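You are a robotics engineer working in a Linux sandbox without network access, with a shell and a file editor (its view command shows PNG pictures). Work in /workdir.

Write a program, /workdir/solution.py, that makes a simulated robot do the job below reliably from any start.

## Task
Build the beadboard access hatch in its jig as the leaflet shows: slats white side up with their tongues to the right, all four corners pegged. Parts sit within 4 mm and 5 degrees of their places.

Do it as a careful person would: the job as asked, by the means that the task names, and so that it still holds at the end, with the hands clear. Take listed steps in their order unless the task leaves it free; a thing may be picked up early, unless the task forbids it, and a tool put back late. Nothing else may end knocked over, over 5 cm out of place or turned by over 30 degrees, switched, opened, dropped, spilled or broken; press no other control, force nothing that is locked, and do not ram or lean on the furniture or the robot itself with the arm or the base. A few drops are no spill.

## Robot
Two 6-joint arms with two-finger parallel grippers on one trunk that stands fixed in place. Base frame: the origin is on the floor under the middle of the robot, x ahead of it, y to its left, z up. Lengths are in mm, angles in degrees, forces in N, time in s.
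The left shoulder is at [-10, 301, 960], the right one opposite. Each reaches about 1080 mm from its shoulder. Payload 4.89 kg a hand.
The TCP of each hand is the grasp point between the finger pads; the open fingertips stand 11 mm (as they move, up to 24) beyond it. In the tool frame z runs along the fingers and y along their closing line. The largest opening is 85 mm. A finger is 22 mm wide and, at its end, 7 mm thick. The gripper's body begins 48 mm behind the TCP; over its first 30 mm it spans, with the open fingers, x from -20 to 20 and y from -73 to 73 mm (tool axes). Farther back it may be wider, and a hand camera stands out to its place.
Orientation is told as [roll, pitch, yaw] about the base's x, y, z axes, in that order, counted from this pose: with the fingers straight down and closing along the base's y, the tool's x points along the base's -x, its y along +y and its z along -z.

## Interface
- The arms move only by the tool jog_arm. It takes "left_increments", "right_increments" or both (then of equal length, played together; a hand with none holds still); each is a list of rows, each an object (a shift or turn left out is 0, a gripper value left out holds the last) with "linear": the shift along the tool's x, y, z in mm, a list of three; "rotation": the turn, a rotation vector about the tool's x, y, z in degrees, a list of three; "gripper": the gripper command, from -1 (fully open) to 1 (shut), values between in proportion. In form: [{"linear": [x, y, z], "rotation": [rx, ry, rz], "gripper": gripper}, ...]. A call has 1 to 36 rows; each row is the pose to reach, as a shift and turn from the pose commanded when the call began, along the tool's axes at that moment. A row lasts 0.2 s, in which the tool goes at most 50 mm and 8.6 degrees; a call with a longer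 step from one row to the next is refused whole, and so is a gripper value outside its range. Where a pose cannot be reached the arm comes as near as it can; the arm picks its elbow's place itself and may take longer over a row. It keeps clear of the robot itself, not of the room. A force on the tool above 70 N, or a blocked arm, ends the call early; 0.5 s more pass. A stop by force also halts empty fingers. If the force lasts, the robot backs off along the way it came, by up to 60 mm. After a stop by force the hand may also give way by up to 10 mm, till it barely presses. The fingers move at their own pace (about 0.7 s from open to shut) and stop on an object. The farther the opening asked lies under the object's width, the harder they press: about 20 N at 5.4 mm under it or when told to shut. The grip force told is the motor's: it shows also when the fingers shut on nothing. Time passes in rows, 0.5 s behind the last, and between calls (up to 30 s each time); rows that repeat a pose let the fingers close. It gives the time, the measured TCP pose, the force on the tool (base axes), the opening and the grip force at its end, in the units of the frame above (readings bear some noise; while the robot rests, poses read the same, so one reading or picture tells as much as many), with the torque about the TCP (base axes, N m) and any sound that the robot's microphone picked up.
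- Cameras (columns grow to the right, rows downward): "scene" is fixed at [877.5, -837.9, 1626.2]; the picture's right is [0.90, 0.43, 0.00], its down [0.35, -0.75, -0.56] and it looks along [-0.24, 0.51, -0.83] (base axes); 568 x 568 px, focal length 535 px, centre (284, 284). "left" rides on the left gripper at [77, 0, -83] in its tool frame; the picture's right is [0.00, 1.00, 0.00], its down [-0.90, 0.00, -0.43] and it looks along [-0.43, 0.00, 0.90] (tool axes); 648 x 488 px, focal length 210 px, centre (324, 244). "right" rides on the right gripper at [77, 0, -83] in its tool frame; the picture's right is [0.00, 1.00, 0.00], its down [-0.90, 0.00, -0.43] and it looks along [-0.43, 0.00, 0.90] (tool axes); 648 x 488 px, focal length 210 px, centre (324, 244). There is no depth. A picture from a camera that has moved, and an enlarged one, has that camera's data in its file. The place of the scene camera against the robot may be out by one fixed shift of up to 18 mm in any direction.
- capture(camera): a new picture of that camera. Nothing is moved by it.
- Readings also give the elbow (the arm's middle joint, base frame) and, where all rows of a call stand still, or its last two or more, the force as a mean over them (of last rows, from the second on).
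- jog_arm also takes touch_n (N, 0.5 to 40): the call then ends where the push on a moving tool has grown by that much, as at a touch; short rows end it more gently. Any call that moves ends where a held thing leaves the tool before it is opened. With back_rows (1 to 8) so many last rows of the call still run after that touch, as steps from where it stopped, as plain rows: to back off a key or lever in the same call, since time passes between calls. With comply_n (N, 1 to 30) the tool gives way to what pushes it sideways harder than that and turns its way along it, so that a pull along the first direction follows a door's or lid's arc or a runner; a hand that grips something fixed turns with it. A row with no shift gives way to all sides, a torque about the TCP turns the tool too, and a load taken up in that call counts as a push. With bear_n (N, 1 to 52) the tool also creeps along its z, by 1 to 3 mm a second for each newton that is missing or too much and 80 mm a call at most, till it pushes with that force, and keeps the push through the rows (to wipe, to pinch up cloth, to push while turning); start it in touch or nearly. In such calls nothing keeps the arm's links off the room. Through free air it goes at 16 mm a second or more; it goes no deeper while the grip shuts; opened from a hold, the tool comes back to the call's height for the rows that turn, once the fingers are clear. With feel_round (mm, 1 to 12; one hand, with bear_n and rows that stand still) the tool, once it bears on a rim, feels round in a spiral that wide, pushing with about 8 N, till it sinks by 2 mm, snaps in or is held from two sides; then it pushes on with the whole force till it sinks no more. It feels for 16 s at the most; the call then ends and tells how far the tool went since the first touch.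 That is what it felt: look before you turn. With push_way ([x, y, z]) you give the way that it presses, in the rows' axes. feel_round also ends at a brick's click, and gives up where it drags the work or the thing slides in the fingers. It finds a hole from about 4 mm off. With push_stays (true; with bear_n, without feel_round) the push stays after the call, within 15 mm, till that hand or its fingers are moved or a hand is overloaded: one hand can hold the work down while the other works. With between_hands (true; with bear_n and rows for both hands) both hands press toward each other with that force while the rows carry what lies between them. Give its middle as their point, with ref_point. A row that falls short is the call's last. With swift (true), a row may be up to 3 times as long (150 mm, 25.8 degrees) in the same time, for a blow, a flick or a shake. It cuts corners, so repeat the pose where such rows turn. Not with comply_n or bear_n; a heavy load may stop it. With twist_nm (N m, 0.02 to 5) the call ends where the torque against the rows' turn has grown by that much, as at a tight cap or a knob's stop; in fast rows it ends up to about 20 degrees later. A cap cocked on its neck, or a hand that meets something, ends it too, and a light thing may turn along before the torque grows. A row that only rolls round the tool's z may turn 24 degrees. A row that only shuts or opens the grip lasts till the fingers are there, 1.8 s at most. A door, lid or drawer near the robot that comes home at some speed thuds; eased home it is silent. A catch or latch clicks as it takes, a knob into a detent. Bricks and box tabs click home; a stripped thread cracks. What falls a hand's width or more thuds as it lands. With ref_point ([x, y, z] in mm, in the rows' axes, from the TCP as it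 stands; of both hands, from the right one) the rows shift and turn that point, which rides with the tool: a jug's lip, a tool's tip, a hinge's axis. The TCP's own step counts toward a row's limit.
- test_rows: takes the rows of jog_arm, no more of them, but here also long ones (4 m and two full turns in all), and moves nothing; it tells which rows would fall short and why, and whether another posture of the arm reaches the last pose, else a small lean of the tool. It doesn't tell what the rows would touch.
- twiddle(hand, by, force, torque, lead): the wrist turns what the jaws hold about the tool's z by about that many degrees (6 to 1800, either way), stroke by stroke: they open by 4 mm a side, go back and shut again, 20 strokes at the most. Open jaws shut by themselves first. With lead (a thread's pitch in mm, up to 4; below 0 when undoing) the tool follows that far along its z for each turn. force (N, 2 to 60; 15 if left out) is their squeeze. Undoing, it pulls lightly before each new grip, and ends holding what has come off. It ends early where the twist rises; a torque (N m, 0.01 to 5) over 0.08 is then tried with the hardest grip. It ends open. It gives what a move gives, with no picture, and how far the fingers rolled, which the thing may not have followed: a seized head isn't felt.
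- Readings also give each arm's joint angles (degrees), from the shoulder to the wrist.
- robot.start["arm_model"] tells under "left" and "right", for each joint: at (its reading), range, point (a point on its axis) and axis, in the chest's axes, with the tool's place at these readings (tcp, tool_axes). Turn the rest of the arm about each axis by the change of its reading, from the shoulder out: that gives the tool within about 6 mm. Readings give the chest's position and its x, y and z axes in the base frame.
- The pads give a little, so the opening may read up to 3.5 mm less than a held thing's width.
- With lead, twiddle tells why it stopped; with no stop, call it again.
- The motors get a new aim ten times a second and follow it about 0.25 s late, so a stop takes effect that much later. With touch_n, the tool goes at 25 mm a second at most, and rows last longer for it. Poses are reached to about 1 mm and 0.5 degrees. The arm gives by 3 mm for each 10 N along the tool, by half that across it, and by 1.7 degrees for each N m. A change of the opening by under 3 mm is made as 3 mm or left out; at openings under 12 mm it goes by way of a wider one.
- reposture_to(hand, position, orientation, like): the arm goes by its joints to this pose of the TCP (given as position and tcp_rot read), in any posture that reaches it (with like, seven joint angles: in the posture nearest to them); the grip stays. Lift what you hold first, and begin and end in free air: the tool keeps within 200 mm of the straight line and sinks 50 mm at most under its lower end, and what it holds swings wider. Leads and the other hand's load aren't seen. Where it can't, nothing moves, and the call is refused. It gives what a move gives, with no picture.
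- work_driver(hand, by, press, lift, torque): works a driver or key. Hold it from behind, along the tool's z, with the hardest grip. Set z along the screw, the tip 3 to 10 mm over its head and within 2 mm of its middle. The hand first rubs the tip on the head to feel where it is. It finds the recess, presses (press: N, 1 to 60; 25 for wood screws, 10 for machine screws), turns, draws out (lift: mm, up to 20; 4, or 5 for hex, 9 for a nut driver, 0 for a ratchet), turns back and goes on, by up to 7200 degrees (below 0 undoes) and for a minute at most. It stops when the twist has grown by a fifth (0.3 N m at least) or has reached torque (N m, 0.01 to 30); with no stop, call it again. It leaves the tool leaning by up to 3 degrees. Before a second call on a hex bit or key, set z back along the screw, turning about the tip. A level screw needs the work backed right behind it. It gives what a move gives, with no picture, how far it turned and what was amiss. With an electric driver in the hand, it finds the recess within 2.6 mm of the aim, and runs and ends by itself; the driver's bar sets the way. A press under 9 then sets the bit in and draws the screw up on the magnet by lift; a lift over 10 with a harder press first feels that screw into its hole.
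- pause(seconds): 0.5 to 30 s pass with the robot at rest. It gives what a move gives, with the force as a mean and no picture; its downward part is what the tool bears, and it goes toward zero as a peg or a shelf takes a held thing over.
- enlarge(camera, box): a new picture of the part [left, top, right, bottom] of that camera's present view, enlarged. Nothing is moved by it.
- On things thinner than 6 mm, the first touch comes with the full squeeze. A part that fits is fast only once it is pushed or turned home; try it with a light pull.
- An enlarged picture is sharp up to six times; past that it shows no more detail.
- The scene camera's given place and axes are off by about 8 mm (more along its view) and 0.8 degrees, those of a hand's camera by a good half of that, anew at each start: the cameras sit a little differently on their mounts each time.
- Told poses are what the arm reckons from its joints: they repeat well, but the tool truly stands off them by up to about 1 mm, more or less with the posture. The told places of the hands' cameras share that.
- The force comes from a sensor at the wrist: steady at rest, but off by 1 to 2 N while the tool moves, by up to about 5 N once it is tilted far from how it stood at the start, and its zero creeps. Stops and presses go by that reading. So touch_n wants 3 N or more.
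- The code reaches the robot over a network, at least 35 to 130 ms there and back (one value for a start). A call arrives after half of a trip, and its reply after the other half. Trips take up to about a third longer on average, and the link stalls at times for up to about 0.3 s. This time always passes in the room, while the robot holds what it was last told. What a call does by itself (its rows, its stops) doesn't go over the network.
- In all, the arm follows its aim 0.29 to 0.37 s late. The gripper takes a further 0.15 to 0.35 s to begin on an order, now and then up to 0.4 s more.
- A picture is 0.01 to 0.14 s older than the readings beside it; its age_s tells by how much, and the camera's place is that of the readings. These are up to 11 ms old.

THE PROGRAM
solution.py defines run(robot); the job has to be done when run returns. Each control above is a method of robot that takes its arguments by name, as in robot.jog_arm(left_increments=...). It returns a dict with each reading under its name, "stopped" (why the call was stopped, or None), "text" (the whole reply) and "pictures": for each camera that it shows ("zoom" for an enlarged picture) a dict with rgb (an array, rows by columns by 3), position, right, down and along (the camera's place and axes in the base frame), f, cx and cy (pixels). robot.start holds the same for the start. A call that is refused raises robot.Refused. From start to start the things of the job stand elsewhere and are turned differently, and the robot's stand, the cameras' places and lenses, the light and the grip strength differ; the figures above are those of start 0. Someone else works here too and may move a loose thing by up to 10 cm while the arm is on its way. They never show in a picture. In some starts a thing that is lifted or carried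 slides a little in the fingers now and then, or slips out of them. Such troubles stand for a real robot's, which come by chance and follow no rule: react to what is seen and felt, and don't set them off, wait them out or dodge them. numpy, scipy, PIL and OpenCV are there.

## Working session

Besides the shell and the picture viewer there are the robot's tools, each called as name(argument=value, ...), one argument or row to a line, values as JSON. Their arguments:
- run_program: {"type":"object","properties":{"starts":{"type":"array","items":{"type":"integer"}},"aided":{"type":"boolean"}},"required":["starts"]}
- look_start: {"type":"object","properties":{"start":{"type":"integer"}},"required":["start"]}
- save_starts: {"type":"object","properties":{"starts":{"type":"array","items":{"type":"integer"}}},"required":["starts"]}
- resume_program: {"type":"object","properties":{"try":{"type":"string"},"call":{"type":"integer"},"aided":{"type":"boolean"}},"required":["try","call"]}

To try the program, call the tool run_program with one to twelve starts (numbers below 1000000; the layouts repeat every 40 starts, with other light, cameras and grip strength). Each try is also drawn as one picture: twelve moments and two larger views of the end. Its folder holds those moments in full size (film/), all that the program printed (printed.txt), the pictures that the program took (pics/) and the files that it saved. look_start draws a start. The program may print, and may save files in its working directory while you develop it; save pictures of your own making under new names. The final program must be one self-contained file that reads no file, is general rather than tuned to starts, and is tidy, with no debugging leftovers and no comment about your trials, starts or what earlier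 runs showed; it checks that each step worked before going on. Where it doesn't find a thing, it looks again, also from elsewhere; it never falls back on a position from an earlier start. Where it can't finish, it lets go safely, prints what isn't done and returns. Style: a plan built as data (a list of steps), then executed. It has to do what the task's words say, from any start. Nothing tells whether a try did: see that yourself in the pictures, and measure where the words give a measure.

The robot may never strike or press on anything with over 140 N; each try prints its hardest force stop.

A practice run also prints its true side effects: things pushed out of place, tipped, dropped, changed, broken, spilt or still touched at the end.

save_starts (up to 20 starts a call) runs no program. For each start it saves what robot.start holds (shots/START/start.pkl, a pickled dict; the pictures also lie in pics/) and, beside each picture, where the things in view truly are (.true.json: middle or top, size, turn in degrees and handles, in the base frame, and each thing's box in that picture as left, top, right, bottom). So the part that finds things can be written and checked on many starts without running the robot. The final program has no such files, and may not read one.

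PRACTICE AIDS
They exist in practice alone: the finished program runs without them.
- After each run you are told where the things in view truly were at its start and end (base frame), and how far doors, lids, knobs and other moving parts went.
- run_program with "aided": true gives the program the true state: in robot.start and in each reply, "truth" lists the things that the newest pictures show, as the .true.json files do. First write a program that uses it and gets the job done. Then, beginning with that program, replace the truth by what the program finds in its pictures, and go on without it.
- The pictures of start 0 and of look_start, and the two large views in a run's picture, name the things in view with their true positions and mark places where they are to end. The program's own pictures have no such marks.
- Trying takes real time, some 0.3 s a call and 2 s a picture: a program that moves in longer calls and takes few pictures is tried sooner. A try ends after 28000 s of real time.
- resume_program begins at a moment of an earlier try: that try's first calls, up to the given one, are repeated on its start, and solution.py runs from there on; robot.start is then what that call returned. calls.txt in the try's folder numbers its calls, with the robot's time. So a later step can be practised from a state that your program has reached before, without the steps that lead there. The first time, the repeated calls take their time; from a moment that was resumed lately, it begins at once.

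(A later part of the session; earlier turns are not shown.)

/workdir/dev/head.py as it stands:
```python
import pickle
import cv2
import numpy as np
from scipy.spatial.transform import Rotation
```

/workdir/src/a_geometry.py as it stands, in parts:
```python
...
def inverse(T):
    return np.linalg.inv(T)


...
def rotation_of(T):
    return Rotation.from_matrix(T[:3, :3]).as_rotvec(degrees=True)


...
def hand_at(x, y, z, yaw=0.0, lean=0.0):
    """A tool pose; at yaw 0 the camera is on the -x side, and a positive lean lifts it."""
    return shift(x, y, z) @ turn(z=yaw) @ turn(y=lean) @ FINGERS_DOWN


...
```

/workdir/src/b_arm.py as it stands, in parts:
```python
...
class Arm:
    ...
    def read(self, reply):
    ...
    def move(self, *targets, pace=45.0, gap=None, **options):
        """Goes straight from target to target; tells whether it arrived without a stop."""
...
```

run_program(
  starts=[42,46,57,67,72,76,71,50,61,79,43,78],
  aided=true,
)

```text
start 42: the program ran to its end; ended at 38 s after 22 calls; force stops 0; side effects: none; picture: runs/007_start42/film.png
truly, at the start (base frame, mm): grooved stile middle [407.0, -55.0, 752.0], turned 42.0 degrees; tenoned rail middle [565.0, 37.0, 752.0], turned -44.0 degrees; grooved stile middle [481.0, -14.0, 752.0], turned 45.0 degrees; tenoned rail middle [590.0, 136.0, 752.0], turned 143.0 degrees; beadboard slat middle [783.0, -458.0, 751.0], turned 38.0 degrees; button peg middle [595.0, -247.0, 762.0], turned -45.0 degrees; beadboard slat middle [931.0, -447.0, 755.0], turned 45.0 degrees; button peg middle [634.0, -255.0, 757.0], turned 71.0 degrees; beadboard slat middle [986.0, -393.0, 755.0], turned 45.0 degrees; button peg middle [537.0, -253.0, 757.0], turned 14.0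 degrees; beadboard slat middle [1077.0, -303.0, 751.0], turned 44.0 degrees; button peg middle [583.0, -297.0, 757.0], turned -33.0 degrees; leaflet middle [865.0, 75.0, 873.0], turned -45.0 degrees
truly, at the end (base frame, mm): grooved stile middle [407.0, -55.0, 752.0], turned 42.0 degrees; tenoned rail middle [565.0, 37.0, 752.0], turned -44.0 degrees; grooved stile middle [481.0, -14.0, 752.0], turned 45.0 degrees; tenoned rail middle [590.0, 136.0, 752.0], turned 143.0 degrees; beadboard slat middle [783.0, -458.0, 751.0], turned 38.0 degrees; button peg middle [595.0, -247.0, 762.0], turned -45.0 degrees; beadboard slat middle [931.0, -447.0, 755.0], turned 45.0 degrees; button peg middle [634.0, -255.0, 757.0], turned 71.0 degrees; beadboard slat middle [986.0, -393.0, 755.0], turned 45.0 degrees; button peg middle [537.0, -253.0, 757.0], turned 14.0 degrees; beadboard slat middle [1077.0, -303.0, 751.0], turned 44.0 degrees; button peg middle [583.0, -297.0, 757.0], turned -33.0 degrees; leaflet middle [865.0, 75.0, 873.0], turned -45.0 degrees
stand 0 0
bars ([0.25, 0.84, 1.0], [-0.0, 0.1, 0.1]) ([-0.1, -0.08, -0.6], [-0.1, 0.1, 0.1]) ([0.04, -0.22, 0.4], [0.2, -0.3, 0.0])
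cal0 ([0.65, 1.2, 0.7], [0.1, 0.1, 0.1]) ([-0.2, -0.78, -0.5], [-0.0, 0.1, 0.1]) ([0.23, 1.05, 0.5], [-0.4, -0.1, -0.5])

start 46: the program ran to its end; ended at 32 s after 22 calls; force stops 0; side effects: none; picture: runs/007_start46/film.png
truly, at the start (base frame, mm): grooved stile middle [433.0, -10.0, 752.0], turned 39.0 degrees; tenoned rail middle [571.0, 76.0, 752.0], turned -45.0 degrees; grooved stile middle [540.0, 0.0, 752.0], turned 41.0 degrees; tenoned rail middle [664.0, 113.0, 752.0], turned -62.0 degrees; beadboard slat middle [912.0, -466.0, 755.0], turned 45.0 degrees; button peg middle [688.0, -224.0, 757.0], turned -56.0 degrees; beadboard slat middle [960.0, -418.0, 755.0], turned 47.0 degrees; button peg middle [681.0, -307.0, 747.0], turned 111.0 degrees; beadboard slat middle [1021.0, -357.0, 755.0], turned 45.0 degrees; button peg middle [833.0, -392.0, 757.0], turned -177.0 degrees; beadboard slat middle [1076.0, -303.0, 755.0], turned 45.0 degrees; button peg middle [801.0, -323.0, 753.0], turned -77.0 degrees; leaflet middle [921.0, 147.0, 873.0], turned -48.0 degrees
truly, at the end (base frame, mm): grooved stile middle [433.0, -10.0, 752.0], turned 39.0 degrees; tenoned rail middle [571.0, 76.0, 752.0], turned -45.0 degrees; grooved stile middle [540.0, 0.0, 752.0], turned 41.0 degrees; tenoned rail middle [664.0, 113.0, 752.0], turned -62.0 degrees; beadboard slat middle [912.0, -466.0, 755.0], turned 45.0 degrees; button peg middle [688.0, -224.0, 757.0], turned -56.0 degrees; beadboard slat middle [960.0, -418.0, 755.0], turned 47.0 degrees; button peg middle [681.0, -307.0, 747.0], turned 111.0 degrees; beadboard slat middle [1021.0, -357.0, 755.0], turned 45.0 degrees; button peg middle [833.0, -392.0, 757.0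], turned -177.0 degrees; beadboard slat middle [1076.0, -303.0, 755.0], turned 45.0 degrees; button peg middle [801.0, -323.0, 753.0], turned -77.0 degrees; leaflet middle [921.0, 147.0, 873.0], turned -48.0 degrees; finished sample shelf middle [1245.0, -226.0, 792.0], turned 135.0 degrees
stand 0 50
bars ([0.82, 0.06, 0.3], [0.1, -0.0, -0.3]) ([-0.95, -0.15, 0.4], [0.1, 0.0, 0.2]) ([-0.17, 0.48, 0.1], [0.1, 0.0, 0.2])
cal0 ([-0.2, 0.55, 0.1], [-0.2, -0.1, 0.2]) ([0.02, 0.62, 0.0], [-0.2, -0.1, -0.3]) ([0.51, -0.01, -0.3], [0.2, 0.2, 0.2])

start 57: the program ran to its end; ended at 31 s after 22 calls; force stops 0; side effects: none; picture: runs/007_start57/film.png
truly, at the start (base frame, mm): grooved stile middle [462.0, 38.0, 752.0], turned 49.0 degrees; tenoned rail middle [557.0, 150.0, 752.0], turned -46.0 degrees; grooved stile middle [499.0, 117.0, 752.0], turned 44.0 degrees; tenoned rail middle [648.0, 226.0, 752.0], turned -32.0 degrees; beadboard slat middle [912.0, -396.0, 755.0], turned 45.0 degrees; button peg middle [631.0, -141.0, 762.0], turned -45.0 degrees; beadboard slat middle [967.0, -341.0, 755.0], turned 45.0 degrees; button peg middle [661.0, -123.0, 746.0], turned 13.0 degrees; beadboard slat middle [1021.0, -287.0, 755.0], turned 45.0 degrees; button peg middle [747.0, -223.0, 757.0], turned -89.0 degrees; beadboard slat middle [1076.0, -232.0, 755.0], turned 45.0 degrees; button peg middle [849.0, -248.0, 757.0], turned -93.0 degrees; leaflet middle [956.0, 190.0, 873.0], turned -40.0 degrees
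truly, at the end (base frame, mm): grooved stile middle [462.0, 38.0, 752.0], turned 49.0 degrees; tenoned rail middle [557.0, 150.0, 752.0], turned -46.0 degrees; grooved stile middle [499.0, 117.0, 752.0], turned 44.0 degrees; tenoned rail middle [648.0, 226.0, 752.0], turned -32.0 degrees; beadboard slat middle [912.0, -396.0, 755.0], turned 45.0 degrees; button peg middle [631.0, -141.0, 762.0], turned -45.0 degrees; beadboard slat middle [967.0, -341.0, 755.0], turned 45.0 degrees; button peg middle [661.0, -123.0, 746.0], turned 13.0 degrees; beadboard slat middle [1021.0, -287.0, 755.0], turned 45.0 degrees; button peg middle [747.0, -223.0, 757.0], turned -89.0 degrees; beadboard slat middle [1076.0, -232.0, 755.0], turned 45.0 degrees; button peg middle [849.0, -248.0, 757.0], turned -93.0 degrees; leaflet middle [956.0, 190.0, 873.0], turned -40.0 degrees; finished sample shelf middle [1245.0, -155.0, 792.0], turned 135.0 degrees
stand -50 100
bars ([0.03, 0.97, 0.6], [0.3, 0.3, 0.2]) ([-0.96, 0.12, 0.0], [-0.2, -0.0, 0.1]) ([0.39, 0.19, -0.1], [-0.2, -0.0, 0.1])
cal0 ([-0.56, 0.9, -1.1], [0.3, -0.3, -0.4]) ([0.08, -0.02, -0.1], [-0.0, 0.1, 0.1]) ([0.08, -0.02, -0.1], [-0.0, 0.1, 0.1])

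start 67: the program ran to its end; ended at 31 s after 22 calls; force stops 0; side effects: none; picture: runs/007_start67/film.png
truly, at the start (base frame, mm): grooved stile middle [448.0, 65.0, 752.0], turned 41.0 degrees; tenoned rail middle [557.0, 158.0, 752.0], turned 143.0 degrees; grooved stile middle [516.0, 92.0, 752.0], turned 45.0 degrees; tenoned rail middle [679.0, 239.0, 752.0], turned 125.0 degrees; beadboard slat middle [912.0, -396.0, 755.0], turned 45.0 degrees; button peg middle [592.0, -77.0, 757.0], turned -84.0 degrees; beadboard slat middle [967.0, -341.0, 755.0], turned 45.0 degrees; button peg middle [726.0, -189.0, 746.0], turned -179.0 degrees; beadboard slat middle [1021.0, -287.0, 755.0], turned 45.0 degrees; button peg middle [726.0, -254.0, 757.0], turned -29.0 degrees; beadboard slat middle [1076.0, -232.0, 755.0], turned 45.0 degrees; button peg middle [849.0, -248.0, 757.0], turned 154.0 degrees; leaflet middle [940.0, 221.0, 873.0], turned -48.0 degrees
truly, at the end (base frame, mm): grooved stile middle [448.0, 65.0, 752.0], turned 41.0 degrees; tenoned rail middle [557.0, 158.0, 752.0], turned 143.0 degrees; grooved stile middle [516.0, 92.0, 752.0], turned 45.0 degrees; tenoned rail middle [679.0, 239.0, 752.0], turned 125.0 degrees; beadboard slat middle [912.0, -396.0, 755.0], turned 45.0 degrees; button peg middle [592.0, -77.0, 757.0], turned -84.0 degrees; beadboard slat middle [967.0, -341.0, 755.0], turned 45.0 degrees; button peg middle [726.0, -189.0, 746.0], turned -179.0 degrees; beadboard slat middle [1021.0, -287.0, 755.0], turned 45.0 degrees; button peg middle [726.0, -254.0, 757.0], turned -29.0 degrees; beadboard slat middle [1076.0, -232.0, 755.0], turned 45.0 degrees; button peg middle [849.0,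 -248.0, 757.0], turned 154.0 degrees; leaflet middle [940.0, 221.0, 873.0], turned -48.0 degrees; finished sample shelf middle [1245.0, -155.0, 792.0], turned 135.0 degrees
stand -50 100
bars ([-0.25, 0.26, -0.3], [0.3, -0.0, -0.1]) ([-0.04, 0.33, 0.0], [-0.3, -0.2, -0.1]) ([-0.04, 0.33, -0.1], [0.1, 0.1, -0.0])
cal0 ([0.29, -1.93, 0.3], [0.1, 0.1, -0.1]) ([-0.27, 0.62, 0.7], [0.1, 0.1, 0.5]) ([0.29, -0.23, -0.5], [-0.3, -0.2, -0.1])

start 72: the program ran to its end; ended at 36 s after 22 calls; force stops 0; side effects: none; picture: runs/007_start72/film.png
truly, at the start (base frame, mm): grooved stile middle [370.0, -27.0, 752.0], turned 37.0 degrees; tenoned rail middle [538.0, 60.0, 752.0], turned 125.0 degrees; grooved stile middle [486.0, -34.0, 752.0], turned 44.0 degrees; tenoned rail middle [563.0, 160.0, 752.0], turned 136.0 degrees; beadboard slat middle [877.0, -502.0, 755.0], turned 45.0 degrees; button peg middle [595.0, -247.0, 762.0], turned -45.0 degrees; beadboard slat middle [931.0, -447.0, 755.0], turned 45.0 degrees; button peg middle [615.0, -218.0, 757.0], turned 109.0 degrees; beadboard slat middle [986.0, -393.0, 755.0], turned 45.0 degrees; button peg middle [710.0, -334.0, 756.0], turned 172.0 degrees; beadboard slat middle [1040.0, -338.0, 755.0], turned 45.0 degrees; button peg middle [537.0, -232.0, 757.0], turned 41.0 degrees; leaflet middle [856.0, 116.0, 873.0], turned -51.0 degrees
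truly, at the end (base frame, mm): grooved stile middle [370.0, -27.0, 752.0], turned 37.0 degrees; tenoned rail middle [538.0, 60.0, 752.0], turned 125.0 degrees; grooved stile middle [486.0, -34.0, 752.0], turned 44.0 degrees; tenoned rail middle [563.0, 160.0, 752.0], turned 136.0 degrees; beadboard slat middle [877.0, -502.0, 755.0], turned 45.0 degrees; button peg middle [595.0, -247.0, 762.0], turned -45.0 degrees; beadboard slat middle [931.0, -447.0, 755.0], turned 45.0 degrees; button peg middle [615.0, -218.0, 757.0], turned 109.0 degrees; beadboard slat middle [986.0, -393.0, 755.0], turned 45.0 degrees; button peg middle [710.0, -334.0, 756.0], turned 172.0 degrees; beadboard slat middle [1040.0, -338.0, 755.0], turned 45.0 degrees; button peg middle [537.0, -232.0, 757.0], turned 41.0 degrees; leaflet middle [856.0, 116.0, 873.0], turned -51.0 degrees
stand 0 0
bars ([-0.45, -0.29, -0.4], [0.0, 0.0, -0.1]) ([-0.38, -0.22, -0.4], [-0.1, 0.0, -0.1]) ([0.18, 0.77, 0.8], [-0.1, 0.0, -0.1])
cal0 ([0.02, -2.83, -0.6], [0.0, 0.0, 0.4]) ([0.37, 0.63, 0.2], [0.0, 0.0, -0.1]) ([0.09, -0.64, 0.4], [0.0, 0.0, -0.1])

start 76: the program ran to its end; ended at 30 s after 22 calls; force stops 0; side effects: none; picture: runs/007_start76/film.png
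truly, at the start (base frame, mm): grooved stile middle [490.0, 8.0, 752.0], turned 50.0 degrees; tenoned rail middle [587.0, 146.0, 752.0], turned -43.0 degrees; grooved stile middle [508.0, 103.0, 752.0], turned 44.0 degrees; tenoned rail middle [639.0, 198.0, 752.0], turned -47.0 degrees; beadboard slat middle [858.0, -368.0, 754.0], turned 49.0 degrees; button peg middle [594.0, -88.0, 757.0], turned -23.0 degrees; beadboard slat middle [925.0, -296.0, 754.0], turned 36.0 degrees; button peg middle [615.0, -172.0, 757.0], turned 5.0 degrees; beadboard slat middle [1021.0, -287.0, 755.0], turned 45.0 degrees; button peg middle [777.0, -293.0, 757.0], turned -14.0 degrees; beadboard slat middle [1057.0, -169.0, 754.0], turned 49.0 degrees; button peg middle [732.0, -246.0, 756.0], turned 124.0 degrees; leaflet middle [798.0, 266.0, 873.0], turned -39.0 degrees
truly, at the end (base frame, mm): grooved stile middle [490.0, 8.0, 752.0], turned 50.0 degrees; tenoned rail middle [587.0, 146.0, 752.0], turned -43.0 degrees; grooved stile middle [508.0, 103.0, 752.0], turned 44.0 degrees; tenoned rail middle [639.0, 198.0, 752.0], turned -47.0 degrees; beadboard slat middle [858.0, -368.0, 754.0], turned 49.0 degrees; button peg middle [594.0, -88.0, 757.0], turned -23.0 degrees; beadboard slat middle [925.0, -296.0, 754.0], turned 36.0 degrees; button peg middle [615.0, -172.0, 757.0], turned 5.0 degrees; beadboard slat middle [1021.0, -287.0, 755.0], turned 45.0 degrees; button peg middle [777.0, -293.0, 757.0], turned -14.0 degrees; beadboard slat middle [1057.0, -169.0, 754.0], turned 49.0 degrees; button peg middle [732.0, -246.0, 756.0], turned 124.0 degrees; finished sample shelf middle [1245.0, -155.0, 792.0], turned 135.0 degrees; leaflet middle [798.0, 266.0,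 873.0], turned -39.0 degrees
stand -50 100
bars ([0.18, 0.26, -0.4], [0.1, 0.0, 0.1]) ([-0.04, 0.47, -0.6], [0.1, 0.0, 0.1]) ([-0.96, -0.16, 0.6], [0.0, 0.0, 0.1])
cal0 ([0.29, 1.75, 1.0], [-0.1, -0.1, -0.4]) ([0.65, 0.12, 0.1], [-0.1, -0.1, 0.1]) ([-0.27, -0.37, -0.1], [0.2, 0.3, 0.1])

start 71: the program ran to its end; ended at 35 s after 22 calls; force stops 0; side effects: none; picture: runs/007_start71/film.png
truly, at the start (base frame, mm): grooved stile middle [464.0, -260.0, 752.0], turned 56.0 degrees; tenoned rail middle [548.0, -86.0, 752.0], turned -38.0 degrees; grooved stile middle [504.0, -172.0, 752.0], turned 47.0 degrees; tenoned rail middle [643.0, -40.0, 752.0], turned 137.0 degrees; beadboard slat middle [877.0, -643.0, 755.0], turned 45.0 degrees; button peg middle [611.0, -366.0, 757.0], turned -115.0 degrees; beadboard slat middle [931.0, -588.0, 755.0], turned 47.0 degrees; button peg middle [690.0, -426.0, 757.0], turned -134.0 degrees; beadboard slat middle [986.0, -534.0, 755.0], turned 45.0 degrees; button peg middle [824.0, -488.0, 757.0], turned 154.0 degrees; beadboard slat middle [997.0, -435.0, 754.0], turned 53.0 degrees; button peg middle [717.0, -467.0, 757.0], turned 151.0 degrees; leaflet middle [880.0, -15.0, 873.0], turned -46.0 degrees
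truly, at the end (base frame, mm): grooved stile middle [464.0, -260.0, 752.0], turned 56.0 degrees; tenoned rail middle [548.0, -86.0, 752.0], turned -38.0 degrees; grooved stile middle [504.0, -172.0, 752.0], turned 47.0 degrees; tenoned rail middle [643.0, -40.0, 752.0], turned 137.0 degrees; beadboard slat middle [877.0, -643.0, 755.0], turned 45.0 degrees; button peg middle [611.0, -366.0, 757.0], turned -115.0 degrees; beadboard slat middle [931.0, -588.0, 755.0], turned 47.0 degrees; button peg middle [690.0, -426.0, 757.0], turned -134.0 degrees; beadboard slat middle [986.0, -534.0, 755.0], turned 45.0 degrees; button peg middle [824.0, -488.0, 757.0], turned 154.0 degrees; beadboard slat middle [997.0, -435.0, 754.0], turned 53.0 degrees; button peg middle [717.0, -467.0, 757.0], turned 151.0 degrees; leaflet middle [880.0, -15.0, 873.0], turned -46.0 degrees
stand 100 -100
bars ([-0.01, -0.27, -0.5], [0.0, 0.0, 0.4]) ([-0.23, -0.34, 0.4], [0.0, 0.1, -0.1]) ([0.34, 0.65, 0.4], [0.0, 0.1, -0.1])
cal0 ([-1.38, 0.15, -1.4], [0.0, 0.1, -0.1]) ([0.67, 0.65, -0.4], [0.0, 0.1, -0.1]) ([0.17, -0.27, 0.6], [-0.2, -0.4, 0.4])

start 50: the program ran to its end; ended at 31 s after 22 calls; force stops 0; side effects: none; picture: runs/007_start50/film.png
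truly, at the start (base frame, mm): grooved stile middle [511.0, -21.0, 752.0], turned 35.0 degrees; tenoned rail middle [572.0, 159.0, 752.0], turned -42.0 degrees; grooved stile middle [502.0, 115.0, 752.0], turned 46.0 degrees; tenoned rail middle [670.0, 180.0, 752.0], turned -48.0 degrees; beadboard slat middle [912.0, -396.0, 755.0], turned 45.0 degrees; button peg middle [631.0, -141.0, 762.0], turned -45.0 degrees; beadboard slat middle [967.0, -341.0, 755.0], turned 45.0 degrees; button peg middle [733.0, -249.0, 757.0], turned -85.0 degrees; beadboard slat middle [1021.0, -287.0, 755.0], turned 45.0 degrees; button peg middle [670.0, -248.0, 757.0], turned 152.0 degrees; beadboard slat middle [1076.0, -232.0, 755.0], turned 45.0 degrees; button peg middle [792.0, -289.0, 757.0], turned 120.0 degrees; leaflet middle [884.0, 201.0, 873.0], turned -47.0 degrees
truly, at the end (base frame, mm): grooved stile middle [511.0, -21.0, 752.0], turned 35.0 degrees; tenoned rail middle [572.0, 159.0, 752.0], turned -42.0 degrees; grooved stile middle [502.0, 115.0, 752.0], turned 46.0 degrees; tenoned rail middle [670.0, 180.0, 752.0], turned -48.0 degrees; beadboard slat middle [912.0, -396.0, 755.0], turned 45.0 degrees; button peg middle [631.0, -141.0, 762.0], turned -45.0 degrees; beadboard slat middle [967.0, -341.0, 755.0], turned 45.0 degrees; button peg middle [733.0, -249.0, 757.0], turned -85.0 degrees; beadboard slat middle [1021.0, -287.0, 755.0], turned 45.0 degrees; button peg middle [670.0, -248.0, 757.0], turned 152.0 degrees; beadboard slat middle [1076.0, -232.0, 755.0], turned 45.0 degrees; button peg middle [792.0, -289.0, 757.0], turned 120.0 degrees; leaflet middle [884.0, 201.0, 873.0], turned -47.0 degrees; finished sample shelf middle [1245.0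, -155.0, 792.0], turned 135.0 degrees
stand -50 100
bars ([-0.25, 0.26, -0.2], [0.1, 0.0, 0.2]) ([-0.53, 0.12, -0.3], [0.0, 0.1, -0.4]) ([-0.39, -0.16, 0.7], [-0.0, 0.1, 0.1])
cal0 ([-0.63, -0.87, -0.9], [0.1, 0.1, 0.2]) ([0.86, -0.09, 0.1], [-0.0, 0.1, 0.1]) ([0.15, 0.9, 0.1], [-0.4, -0.2, -0.4])

start 61: the program ran to its end; ended at 36 s after 22 calls; force stops 0; side effects: none; picture: runs/007_start61/film.png
truly, at the start (base frame, mm): grooved stile middle [460.0, -182.0, 752.0], turned 45.0 degrees; tenoned rail middle [537.0, -39.0, 752.0], turned -40.0 degrees; grooved stile middle [393.0, -11.0, 752.0], turned 39.0 degrees; tenoned rail middle [619.0, 1.0, 752.0], turned -47.0 degrees; beadboard slat middle [797.0, -521.0, 751.0], turned 57.0 degrees; button peg middle [588.0, -346.0, 757.0], turned -155.0 degrees; beadboard slat middle [931.0, -518.0, 755.0], turned 45.0 degrees; button peg middle [632.0, -144.0, 757.0], turned -158.0 degrees; beadboard slat middle [986.0, -464.0, 755.0], turned 45.0 degrees; button peg middle [728.0, -396.0, 757.0], turned 86.0 degrees; beadboard slat middle [1017.0, -343.0, 754.0], turned 53.0 degrees; button peg middle [599.0, -401.0, 757.0], turned -104.0 degrees; leaflet middle [793.0, 96.0, 873.0], turned -34.0 degrees
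truly, at the end (base frame, mm): grooved stile middle [460.0, -182.0, 752.0], turned 45.0 degrees; tenoned rail middle [537.0, -39.0, 752.0], turned -40.0 degrees; grooved stile middle [393.0, -11.0, 752.0], turned 39.0 degrees; tenoned rail middle [619.0, 1.0, 752.0], turned -47.0 degrees; beadboard slat middle [797.0, -521.0, 751.0], turned 57.0 degrees; button peg middle [588.0, -346.0, 757.0], turned -155.0 degrees; beadboard slat middle [931.0, -518.0, 755.0], turned 45.0 degrees; button peg middle [632.0, -144.0, 757.0], turned -158.0 degrees; beadboard slat middle [986.0, -464.0, 755.0], turned 45.0 degrees; button peg middle [728.0, -396.0, 757.0], turned 86.0 degrees; beadboard slat middle [1017.0, -343.0, 754.0], turned 53.0 degrees; button peg middle [599.0, -401.0, 757.0], turned -104.0 degrees; leaflet middle [793.0, 96.0, 873.0], turned -34.0 degrees
stand 50 -50
bars ([-0.09, 0.21, 0.8], [0.1, -0.2, -0.1]) ([-0.02, 0.0, -0.4], [-0.1, 0.2, 0.3]) ([0.05, 0.07, -0.3], [-0.1, 0.2, -0.3])
cal0 ([-0.82, -1.13, -1.5], [0.1, -0.2, 0.2]) ([-0.19, 0.07, -0.1], [0.1, -0.2, 0.2]) ([-0.33, -0.07, 1.1], [-0.1, 0.3, -0.3])

start 79: the program ran to its end; ended at 30 s after 22 calls; force stops 0; side effects: none; picture: runs/007_start79/film.png
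truly, at the start (base frame, mm): grooved stile middle [472.0, 12.0, 752.0], turned 44.0 degrees; tenoned rail middle [544.0, 176.0, 752.0], turned 127.0 degrees; grooved stile middle [514.0, 84.0, 752.0], turned 47.0 degrees; tenoned rail middle [612.0, 250.0, 752.0], turned -50.0 degrees; beadboard slat middle [912.0, -396.0, 755.0], turned 45.0 degrees; button peg middle [632.0, -103.0, 757.0], turned 83.0 degrees; beadboard slat middle [967.0, -341.0, 755.0], turned 45.0 degrees; button peg middle [718.0, -184.0, 757.0], turned -70.0 degrees; beadboard slat middle [1023.0, -286.0, 755.0], turned 44.0 degrees; button peg middle [688.0, -148.0, 757.0], turned 160.0 degrees; beadboard slat middle [1033.0, -186.0, 754.0], turned 52.0 degrees; button peg middle [770.0, -255.0, 757.0], turned 164.0 degrees; leaflet middle [936.0, 184.0, 873.0], turned -34.0 degrees
truly, at the end (base frame, mm): grooved stile middle [472.0, 12.0, 752.0], turned 44.0 degrees; tenoned rail middle [544.0, 176.0, 752.0], turned 127.0 degrees; grooved stile middle [514.0, 84.0, 752.0], turned 47.0 degrees; tenoned rail middle [612.0, 250.0, 752.0], turned -50.0 degrees; beadboard slat middle [912.0, -396.0, 755.0], turned 45.0 degrees; button peg middle [632.0, -103.0, 757.0], turned 83.0 degrees; beadboard slat middle [967.0, -341.0, 755.0], turned 45.0 degrees; button peg middle [718.0, -184.0, 757.0], turned -70.0 degrees; beadboard slat middle [1023.0, -286.0, 755.0], turned 44.0 degrees; button peg middle [688.0, -148.0, 757.0], turned 160.0 degrees; beadboard slat middle [1033.0, -186.0, 754.0], turned 52.0 degrees; button peg middle [770.0, -255.0, 757.0], turned 164.0 degrees; leaflet middle [936.0, 184.0, 873.0], turned -34.0 degrees; finished sample shelf middle [1245.0, -155.0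, 792.0], turned 135.0 degrees
stand -50 100
bars ([0.32, -0.45, 0.3], [0.3, -0.1, 0.0]) ([0.32, 0.4, 0.2], [-0.4, 0.3, -0.1]) ([-0.74, -0.52, -0.7], [0.2, -0.1, -0.1])
cal0 ([-0.2, -0.3, 0.5], [-0.2, 0.1, 0.4]) ([-0.06, -0.3, -0.6], [-0.2, 0.1, -0.1]) ([0.22, -0.16, 0.5], [0.4, -0.4, -0.1])

start 43: the program ran to its end; ended at 31 s after 22 calls; force stops 0; side effects: none; picture: runs/007_start43/film.png
truly, at the start (base frame, mm): grooved stile middle [389.0, 27.0, 752.0], turned -137.0 degrees; tenoned rail middle [558.0, 114.0, 752.0], turned -43.0 degrees; grooved stile middle [535.0, -20.0, 752.0], turned 43.0 degrees; tenoned rail middle [634.0, 189.0, 752.0], turned -45.0 degrees; beadboard slat middle [857.0, -425.0, 753.0], turned 40.0 degrees; button peg middle [565.0, -177.0, 757.0], turned 142.0 degrees; beadboard slat middle [967.0, -412.0, 755.0], turned 45.0 degrees; button peg middle [656.0, -238.0, 762.0], turned -45.0 degrees; beadboard slat middle [1021.0, -358.0, 755.0], turned 45.0 degrees; button peg middle [757.0, -369.0, 757.0], turned 39.0 degrees; beadboard slat middle [1076.0, -303.0, 755.0], turned 45.0 degrees; button peg middle [786.0, -328.0, 757.0], turned -127.0 degrees; leaflet middle [911.0, 161.0, 873.0], turned -53.0 degrees
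truly, at the end (base frame, mm): grooved stile middle [389.0, 27.0, 752.0], turned -137.0 degrees; tenoned rail middle [558.0, 114.0, 752.0], turned -43.0 degrees; grooved stile middle [535.0, -20.0, 752.0], turned 43.0 degrees; tenoned rail middle [634.0, 189.0, 752.0], turned -45.0 degrees; beadboard slat middle [857.0, -425.0, 753.0], turned 40.0 degrees; button peg middle [565.0, -177.0, 757.0], turned 142.0 degrees; beadboard slat middle [967.0, -412.0, 755.0], turned 45.0 degrees; button peg middle [656.0, -238.0, 762.0], turned -45.0 degrees; beadboard slat middle [1021.0, -358.0, 755.0], turned 45.0 degrees; button peg middle [757.0, -369.0, 757.0], turned 39.0 degrees; beadboard slat middle [1076.0, -303.0, 755.0], turned 45.0 degrees; button peg middle [786.0, -328.0, 757.0], turned -127.0 degrees; leaflet middle [911.0, 161.0, 873.0], turned -53.0 degrees; finished sample shelf middle [1245.0, -226.0, 792.0], turned 135.0 degrees
stand 0 50
bars ([0.04, -0.15, -1.0], [-0.1, 0.3, 0.0]) ([-0.03, 0.62, 0.0], [0.3, -0.3, 0.1]) ([-0.52, -0.3, 0.1], [-0.0, 0.2, 0.1])
cal0 ([-0.55, 1.47, -0.4], [-0.3, 0.1, 0.1]) ([0.16, -0.08, 0.1], [-0.1, -0.4, -0.4]) ([0.09, -0.01, 0.0], [0.1, 0.3, 0.1])

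start 78: the program ran to its end; ended at 36 s after 22 calls; force stops 0; side effects: none; picture: runs/007_start78/film.png
truly, at the start (base frame, mm): grooved stile middle [426.0, -108.0, 752.0], turned 51.0 degrees; tenoned rail middle [529.0, 59.0, 752.0], turned -21.0 degrees; grooved stile middle [463.0, -35.0, 752.0], turned 48.0 degrees; tenoned rail middle [624.0, 131.0, 752.0], turned 143.0 degrees; beadboard slat middle [877.0, -502.0, 755.0], turned 45.0 degrees; button peg middle [583.0, -178.0, 757.0], turned 128.0 degrees; beadboard slat middle [931.0, -447.0, 755.0], turned 45.0 degrees; button peg middle [667.0, -347.0, 757.0], turned 158.0 degrees; beadboard slat middle [986.0, -393.0, 755.0], turned 45.0 degrees; button peg middle [606.0, -304.0, 757.0], turned -169.0 degrees; beadboard slat middle [1040.0, -338.0, 755.0], turned 45.0 degrees; button peg middle [776.0, -414.0, 757.0], turned 112.0 degrees; leaflet middle [897.0, 83.0, 873.0], turned -46.0 degrees
truly, at the end (base frame, mm): grooved stile middle [426.0, -108.0, 752.0], turned 51.0 degrees; tenoned rail middle [529.0, 59.0, 752.0], turned -21.0 degrees; grooved stile middle [463.0, -35.0, 752.0], turned 48.0 degrees; tenoned rail middle [624.0, 131.0, 752.0], turned 143.0 degrees; beadboard slat middle [877.0, -502.0, 755.0], turned 45.0 degrees; button peg middle [583.0, -178.0, 757.0], turned 128.0 degrees; beadboard slat middle [931.0, -447.0, 755.0], turned 45.0 degrees; button peg middle [667.0, -347.0, 757.0], turned 158.0 degrees; beadboard slat middle [986.0, -393.0, 755.0], turned 45.0 degrees; button peg middle [606.0, -304.0, 757.0], turned -169.0 degrees; beadboard slat middle [1040.0, -338.0, 755.0], turned 45.0 degrees; button peg middle [776.0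, -414.0, 757.0], turned 112.0 degrees; leaflet middle [897.0, 83.0, 873.0], turned -46.0 degrees
stand 0 0
bars ([-0.17, 0.42, 0.3], [-0.2, -0.1, 0.1]) ([-0.24, 0.35, -0.5], [-0.0, 0.4, 0.1]) ([-0.1, 0.49, 0.4], [0.3, -0.3, 0.1])
cal0 ([0.51, 0.21, 0.6], [-0.1, 0.3, 0.1]) ([-0.2, -0.08, -0.4], [-0.3, -0.2, 0.1]) ([-0.12, -0.01, -0.3], [0.4, -0.0, -0.4])
```

```bash
cd /workdir
cat > dev/x1.py <<'EOF'
def run(robot):
    A = Arm(robot,'right')
    A.move(hand_at(780,-250,900,45))
    def seq(name,lin,rot,n):
        P0=A.pose.copy(); out=[]
        for k in range(2*n):
            s=1 if k<n else -1
            r=robot.jog_arm(right_increments=[dict(linear=[s*v for v in lin],rotation=[s*v for v in rot])]); A.read(r)
            D=inverse(P0)@A.pose
            out.append(np.r_[D[:3,3],rotation_of(D)])
        print(name); print(np.round(np.array(out).T,1))
    np.set_printoptions(linewidth=220,suppress=True)
    seq('x.2',[.2,0,0],[0,0,0],12)
    seq('z.2',[0,0,.2],[0,0,0],12)
    seq('rz.1',[0,0,0],[0,0,.1],12)
    seq('y3',[0,3,0],[0,0,0],12)
    seq('0',[0,0,0],[0,0,0],3)
EOF
cat dev/head.py src/a_geometry.py src/b_arm.py dev/x1.py > solution.py
```

```text
(no output)
```

run_program(
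  starts=[1],
  aided=true,
)

```text
start 1: the program ran to its end; ended at 97 s after 103 calls; force stops 0; side effects: none; picture: runs/008_start1/film.png
truly, at the start (base frame, mm): grooved stile middle [413.0, -89.0, 752.0], turned 41.0 degrees; tenoned rail middle [496.0, 63.0, 752.0], turned -36.0 degrees; grooved stile middle [453.0, -13.0, 752.0], turned 45.0 degrees; tenoned rail middle [569.0, 130.0, 752.0], turned 125.0 degrees; beadboard slat middle [877.0, -502.0, 755.0], turned 45.0 degrees; button peg middle [595.0, -293.0, 757.0], turned -94.0 degrees; beadboard slat middle [931.0, -447.0, 755.0], turned 45.0 degrees; button peg middle [645.0, -246.0, 757.0], turned -109.0 degrees; beadboard slat middle [986.0, -393.0, 755.0], turned 45.0 degrees; button peg middle [637.0, -333.0, 757.0], turned -9.0 degrees; beadboard slat middle [1063.0, -314.0, 755.0], turned 46.0 degrees; button peg middle [755.0, -387.0, 757.0], turned 144.0 degrees; leaflet middle [844.0, 113.0, 873.0], turned -41.0 degrees
truly, at the end (base frame, mm): grooved stile middle [413.0, -89.0, 752.0], turned 41.0 degrees; tenoned rail middle [496.0, 63.0, 752.0], turned -36.0 degrees; grooved stile middle [453.0, -13.0, 752.0], turned 45.0 degrees; tenoned rail middle [569.0, 130.0, 752.0], turned 125.0 degrees; beadboard slat middle [877.0, -502.0, 755.0], turned 45.0 degrees; button peg middle [595.0, -293.0, 757.0], turned -94.0 degrees; beadboard slat middle [931.0, -447.0, 755.0], turned 45.0 degrees; button peg middle [645.0, -246.0, 757.0], turned -109.0 degrees; beadboard slat middle [986.0, -393.0, 755.0], turned 45.0 degrees; button peg middle [637.0, -333.0, 757.0], turned -9.0 degrees; beadboard slat middle [1063.0, -314.0, 755.0], turned 46.0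 degrees; button peg middle [755.0, -387.0, 757.0], turned 144.0 degrees; leaflet middle [844.0, 113.0, 873.0], turned -41.0 degrees
0.1  0.1  0.1  0.1  0.1  0.1  0.1  0.1  0.1  0.1  0.1  0.1  0.1  0.1  0.1  0.1  0.1  0.1  0.1  0.1  0.1]]
z.2
[[-0.  -0.  -0.   0.   0.   0.   0.   0.   0.   0.   0.   0.   0.   0.   0.   0.   0.   0.   0.   0.   0.   0.   0.1  0.1]
 [-0.  -0.  -0.  -0.1 -0.1 -0.1 -0.1 -0.1 -0.1 -0.1 -0.1 -0.1 -0.1 -0.1 -0.1 -0.1 -0.1  0.1  0.1  0.1  0.1  0.1 -0.  -0. ]
 [-0.1 -0.1 -0.1  1.1  1.   1.   1.   1.   1.7  1.7  1.7  1.7  1.7  1.7  1.7  1.7  1.7  0.7  0.8  0.8  0.8  0.8 -0.3 -0.3]
 [ 0.   0.   0.   0.   0.   0.   0.   0.   0.   0.   0.   0.   0.   0.   0.   0.   0.   0.   0.   0.   0.   0.   0.   0. ]
 [ 0.   0.   0.   0.   0.   0.   0.   0.   0.   0.   0.   0.   0.   0.   0.   0.   0.   0.   0.   0.   0.   0.   0.   0. ]
 [ 0.   0.   0.   0.   0.   0.   0.   0.   0.   0.   0.   0.   0.   0.   0.   0.   0.   0.   0.   0.   0.   0.   0.   0. ]]
rz.1
[[ 0.   0.  -0.1 -0.1 -0.1 -0.1 -0.1 -0.1 -0.1 -0.1 -0.1 -0.1 -0.1 -0.1 -0.1 -0.1 -0.1 -0.  -0.  -0.  -0.  -0.1 -0.  -0. ]
 [-0.  -0.  -0.1 -0.1 -0.1 -0.1 -0.1 -0.1 -0.1 -0.1 -0.1 -0.1 -0.1 -0.1 -0.1 -0.1 -0.1 -0.1 -0.1 -0.1 -0.1 -0.1 -0.1 -0.1]
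 [ 0.   0.   0.   0.   0.   0.   0.   0.   0.  -0.1  0.   0.   0.   0.   0.   0.   0.  -0.1 -0.1 -0.1 -0.1 -0.1 -0.1 -0.1]
 [ 0.   0.   0.   0.   0.   0.   0.   0.   0.   0.   0.   0.   0.   0.   0.   0.   0.   0.   0.   0.   0.   0.   0.   0. ]
 [ 0.   0.   0.   0.   0.   0.   0.   0.   0.   0.   0.   0.   0.   0.   0.   0.   0.   0.   0.   0.   0.   0.   0.   0. ]
 [ 0.   0.   0.5  0.5  0.5  0.5  0.5  1.   1.   1.   1.   1.   1.   1.   1.   1.   1.   0.4  0.5  0.5  0.5  0.5  0.   0. ]]
y3
[[-0.1 -0.2 -0.2 -0.2 -0.5 -0.2 -0.3 -0.3 -0.1 -0.3 -0.1 -0.1 -0.1 -0.2 -0.4 -0.3 -0.5 -0.3 -0.4 -0.3 -0.1 -0.1 -0.1 -0.1]
 [ 3.   6.2  8.8 12.2 14.9 17.6 20.8 23.9 27.  30.3 33.1 36.5 33.  29.9 27.4 24.  20.9 17.7 14.9 11.6  8.6  5.7  3.  -0.3]
 [ 0.1  0.3  0.6 -0.3  0.1 -0.  -0.1 -0.1 -0.  -0.1  0.3  0.4  0.   0.   0.2 -0.   0.2  0.3  0.4  0.3  0.4  0.4 -0.  -0.4]
 [ 0.1  0.   0.   0.1  0.1  0.1  0.1  0.1  0.1  0.1  0.1  0.   0.   0.   0.   0.   0.   0.   0.   0.   0.   0.   0.   0. ]
 [ 0.   0.   0.   0.   0.   0.   0.   0.   0.   0.   0.   0.   0.   0.   0.   0.   0.   0.   0.   0.   0.   0.   0.   0. ]
 [ 0.   0.   0.   0.   0.   0.   0.   0.   0.   0.   0.   0.   0.   0.   0.   0.   0.   0.   0.   0.   0.   0.   0.   0. ]]
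0
[[0.1 0.1 0.1 0.1 0.1 0.1]
 [0.1 0.1 0.1 0.1 0.1 0.1]
 [0.1 0.1 0.1 0.1 0.1 0.1]
 [0.  0.  0.  0.  0.  0. ]
 [0.  0.  0.  0.  0.  0. ]
 [0.  0.  0.  0.  0.  0. ]]
```

```bash
cd /workdir; cat runs/008_start1/printed.txt | head -16
```

```text
x.2
[[ 0.1  0.1  0.1  0.9  1.   1.   1.2  1.1  1.1  2.1  2.   2.   2.   2.   2.   1.3  1.4  1.4  1.4  1.4  0.4  0.4  0.4  0. ]
 [-0.1 -0.1 -0.1  0.2  0.1  0.1 -0.6 -0.6 -0.6 -0.3 -0.3 -0.3 -0.3 -0.3 -0.3 -0.4 -0.4 -0.4 -0.4 -0.4 -0.5 -0.5 -0.5 -0. ]
 [ 0.   0.   0.   0.2  0.1  0.1 -0.1 -0.2 -0.2  0.  -0.1 -0.1 -0.1 -0.1 -0.1 -0.1 -0.2 -0.2 -0.2 -0.2 -0.4 -0.3 -0.3 -0.2]
 [ 0.   0.   0.   0.   0.   0.   0.   0.   0.   0.   0.   0.   0.   0.   0.   0.   0.   0.   0.   0.   0.   0.   0.   0. ]
 [-0.1 -0.1 -0.1 -0.1 -0.1 -0.1 -0.1 -0.1 -0.1 -0.1 -0.1 -0.1 -0.1 -0.1 -0.1 -0.1 -0.1 -0.1 -0.1 -0.1 -0.1 -0.1 -0.1 -0.1]
 [ 0.1  0.1  0.1  0.1  0.1  0.1  0.1  0.1  0.1  0.1  0.1  0.1  0.1  0.1  0.1  0.1  0.1  0.1  0.1  0.1  0.1  0.1  0.1  0.1]]
z.2
[[-0.  -0.  -0.   0.   0.   0.   0.   0.   0.   0.   0.   0.   0.   0.   0.   0.   0.   0.   0.   0.   0.   0.   0.1  0.1]
 [-0.  -0.  -0.  -0.1 -0.1 -0.1 -0.1 -0.1 -0.1 -0.1 -0.1 -0.1 -0.1 -0.1 -0.1 -0.1 -0.1  0.1  0.1  0.1  0.1  0.1 -0.  -0. ]
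 [-0.1 -0.1 -0.1  1.1  1.   1.   1.   1.   1.7  1.7  1.7  1.7  1.7  1.7  1.7  1.7  1.7  0.7  0.8  0.8  0.8  0.8 -0.3 -0.3]
 [ 0.   0.   0.   0.   0.   0.   0.   0.   0.   0.   0.   0.   0.   0.   0.   0.   0.   0.   0.   0.   0.   0.   0.   0. ]
 [ 0.   0.   0.   0.   0.   0.   0.   0.   0.   0.   0.   0.   0.   0.   0.   0.   0.   0.   0.   0.   0.   0.   0.   0. ]
 [ 0.   0.   0.   0.   0.   0.   0.   0.   0.   0.   0.   0.   0.   0.   0.   0.   0.   0.   0.   0.   0.   0.   0.   0. ]]
rz.1
[[ 0.   0.  -0.1 -0.1 -0.1 -0.1 -0.1 -0.1 -0.1 -0.1 -0.1 -0.1 -0.1 -0.1 -0.1 -0.1 -0.1 -0.  -0.  -0.  -0.  -0.1 -0.  -0. ]
```

```bash
cd /workdir
cat > dev/data.py <<'EOF'
import pickle,glob
def load(s,run='007'): 
    d=pickle.load(open(f'/workdir/runs/{run}_start{s}/log.pkl','rb')); d['by']={l['name']:l for l in d['log']}; return d
STARTS=[42,46,57,67,72,76,71,50,61,79,43,78]
EOF
python3 -c "
import sys; sys.path.insert(0,'dev')
from data import *
from PIL import Image
M=Image.new('RGB',(648*3,330*2+488))
for k,s in enumerate([46,57,67,72,76,42]):
    M.paste(Image.fromarray(load(s)['by']['pegs']['pic']['rgb'][:330]),((k%3)*648,(k//3)*330))
for k,(s,n) in enumerate([(42,'slats'),(76,'slats'),(78,'bars')]):
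    M.paste(Image.fromarray(load(s)['by'][n]['pic']['rgb']),(k*648,660))
M.save('/tmp/m0.png')
"
```

```text
(no output)
```

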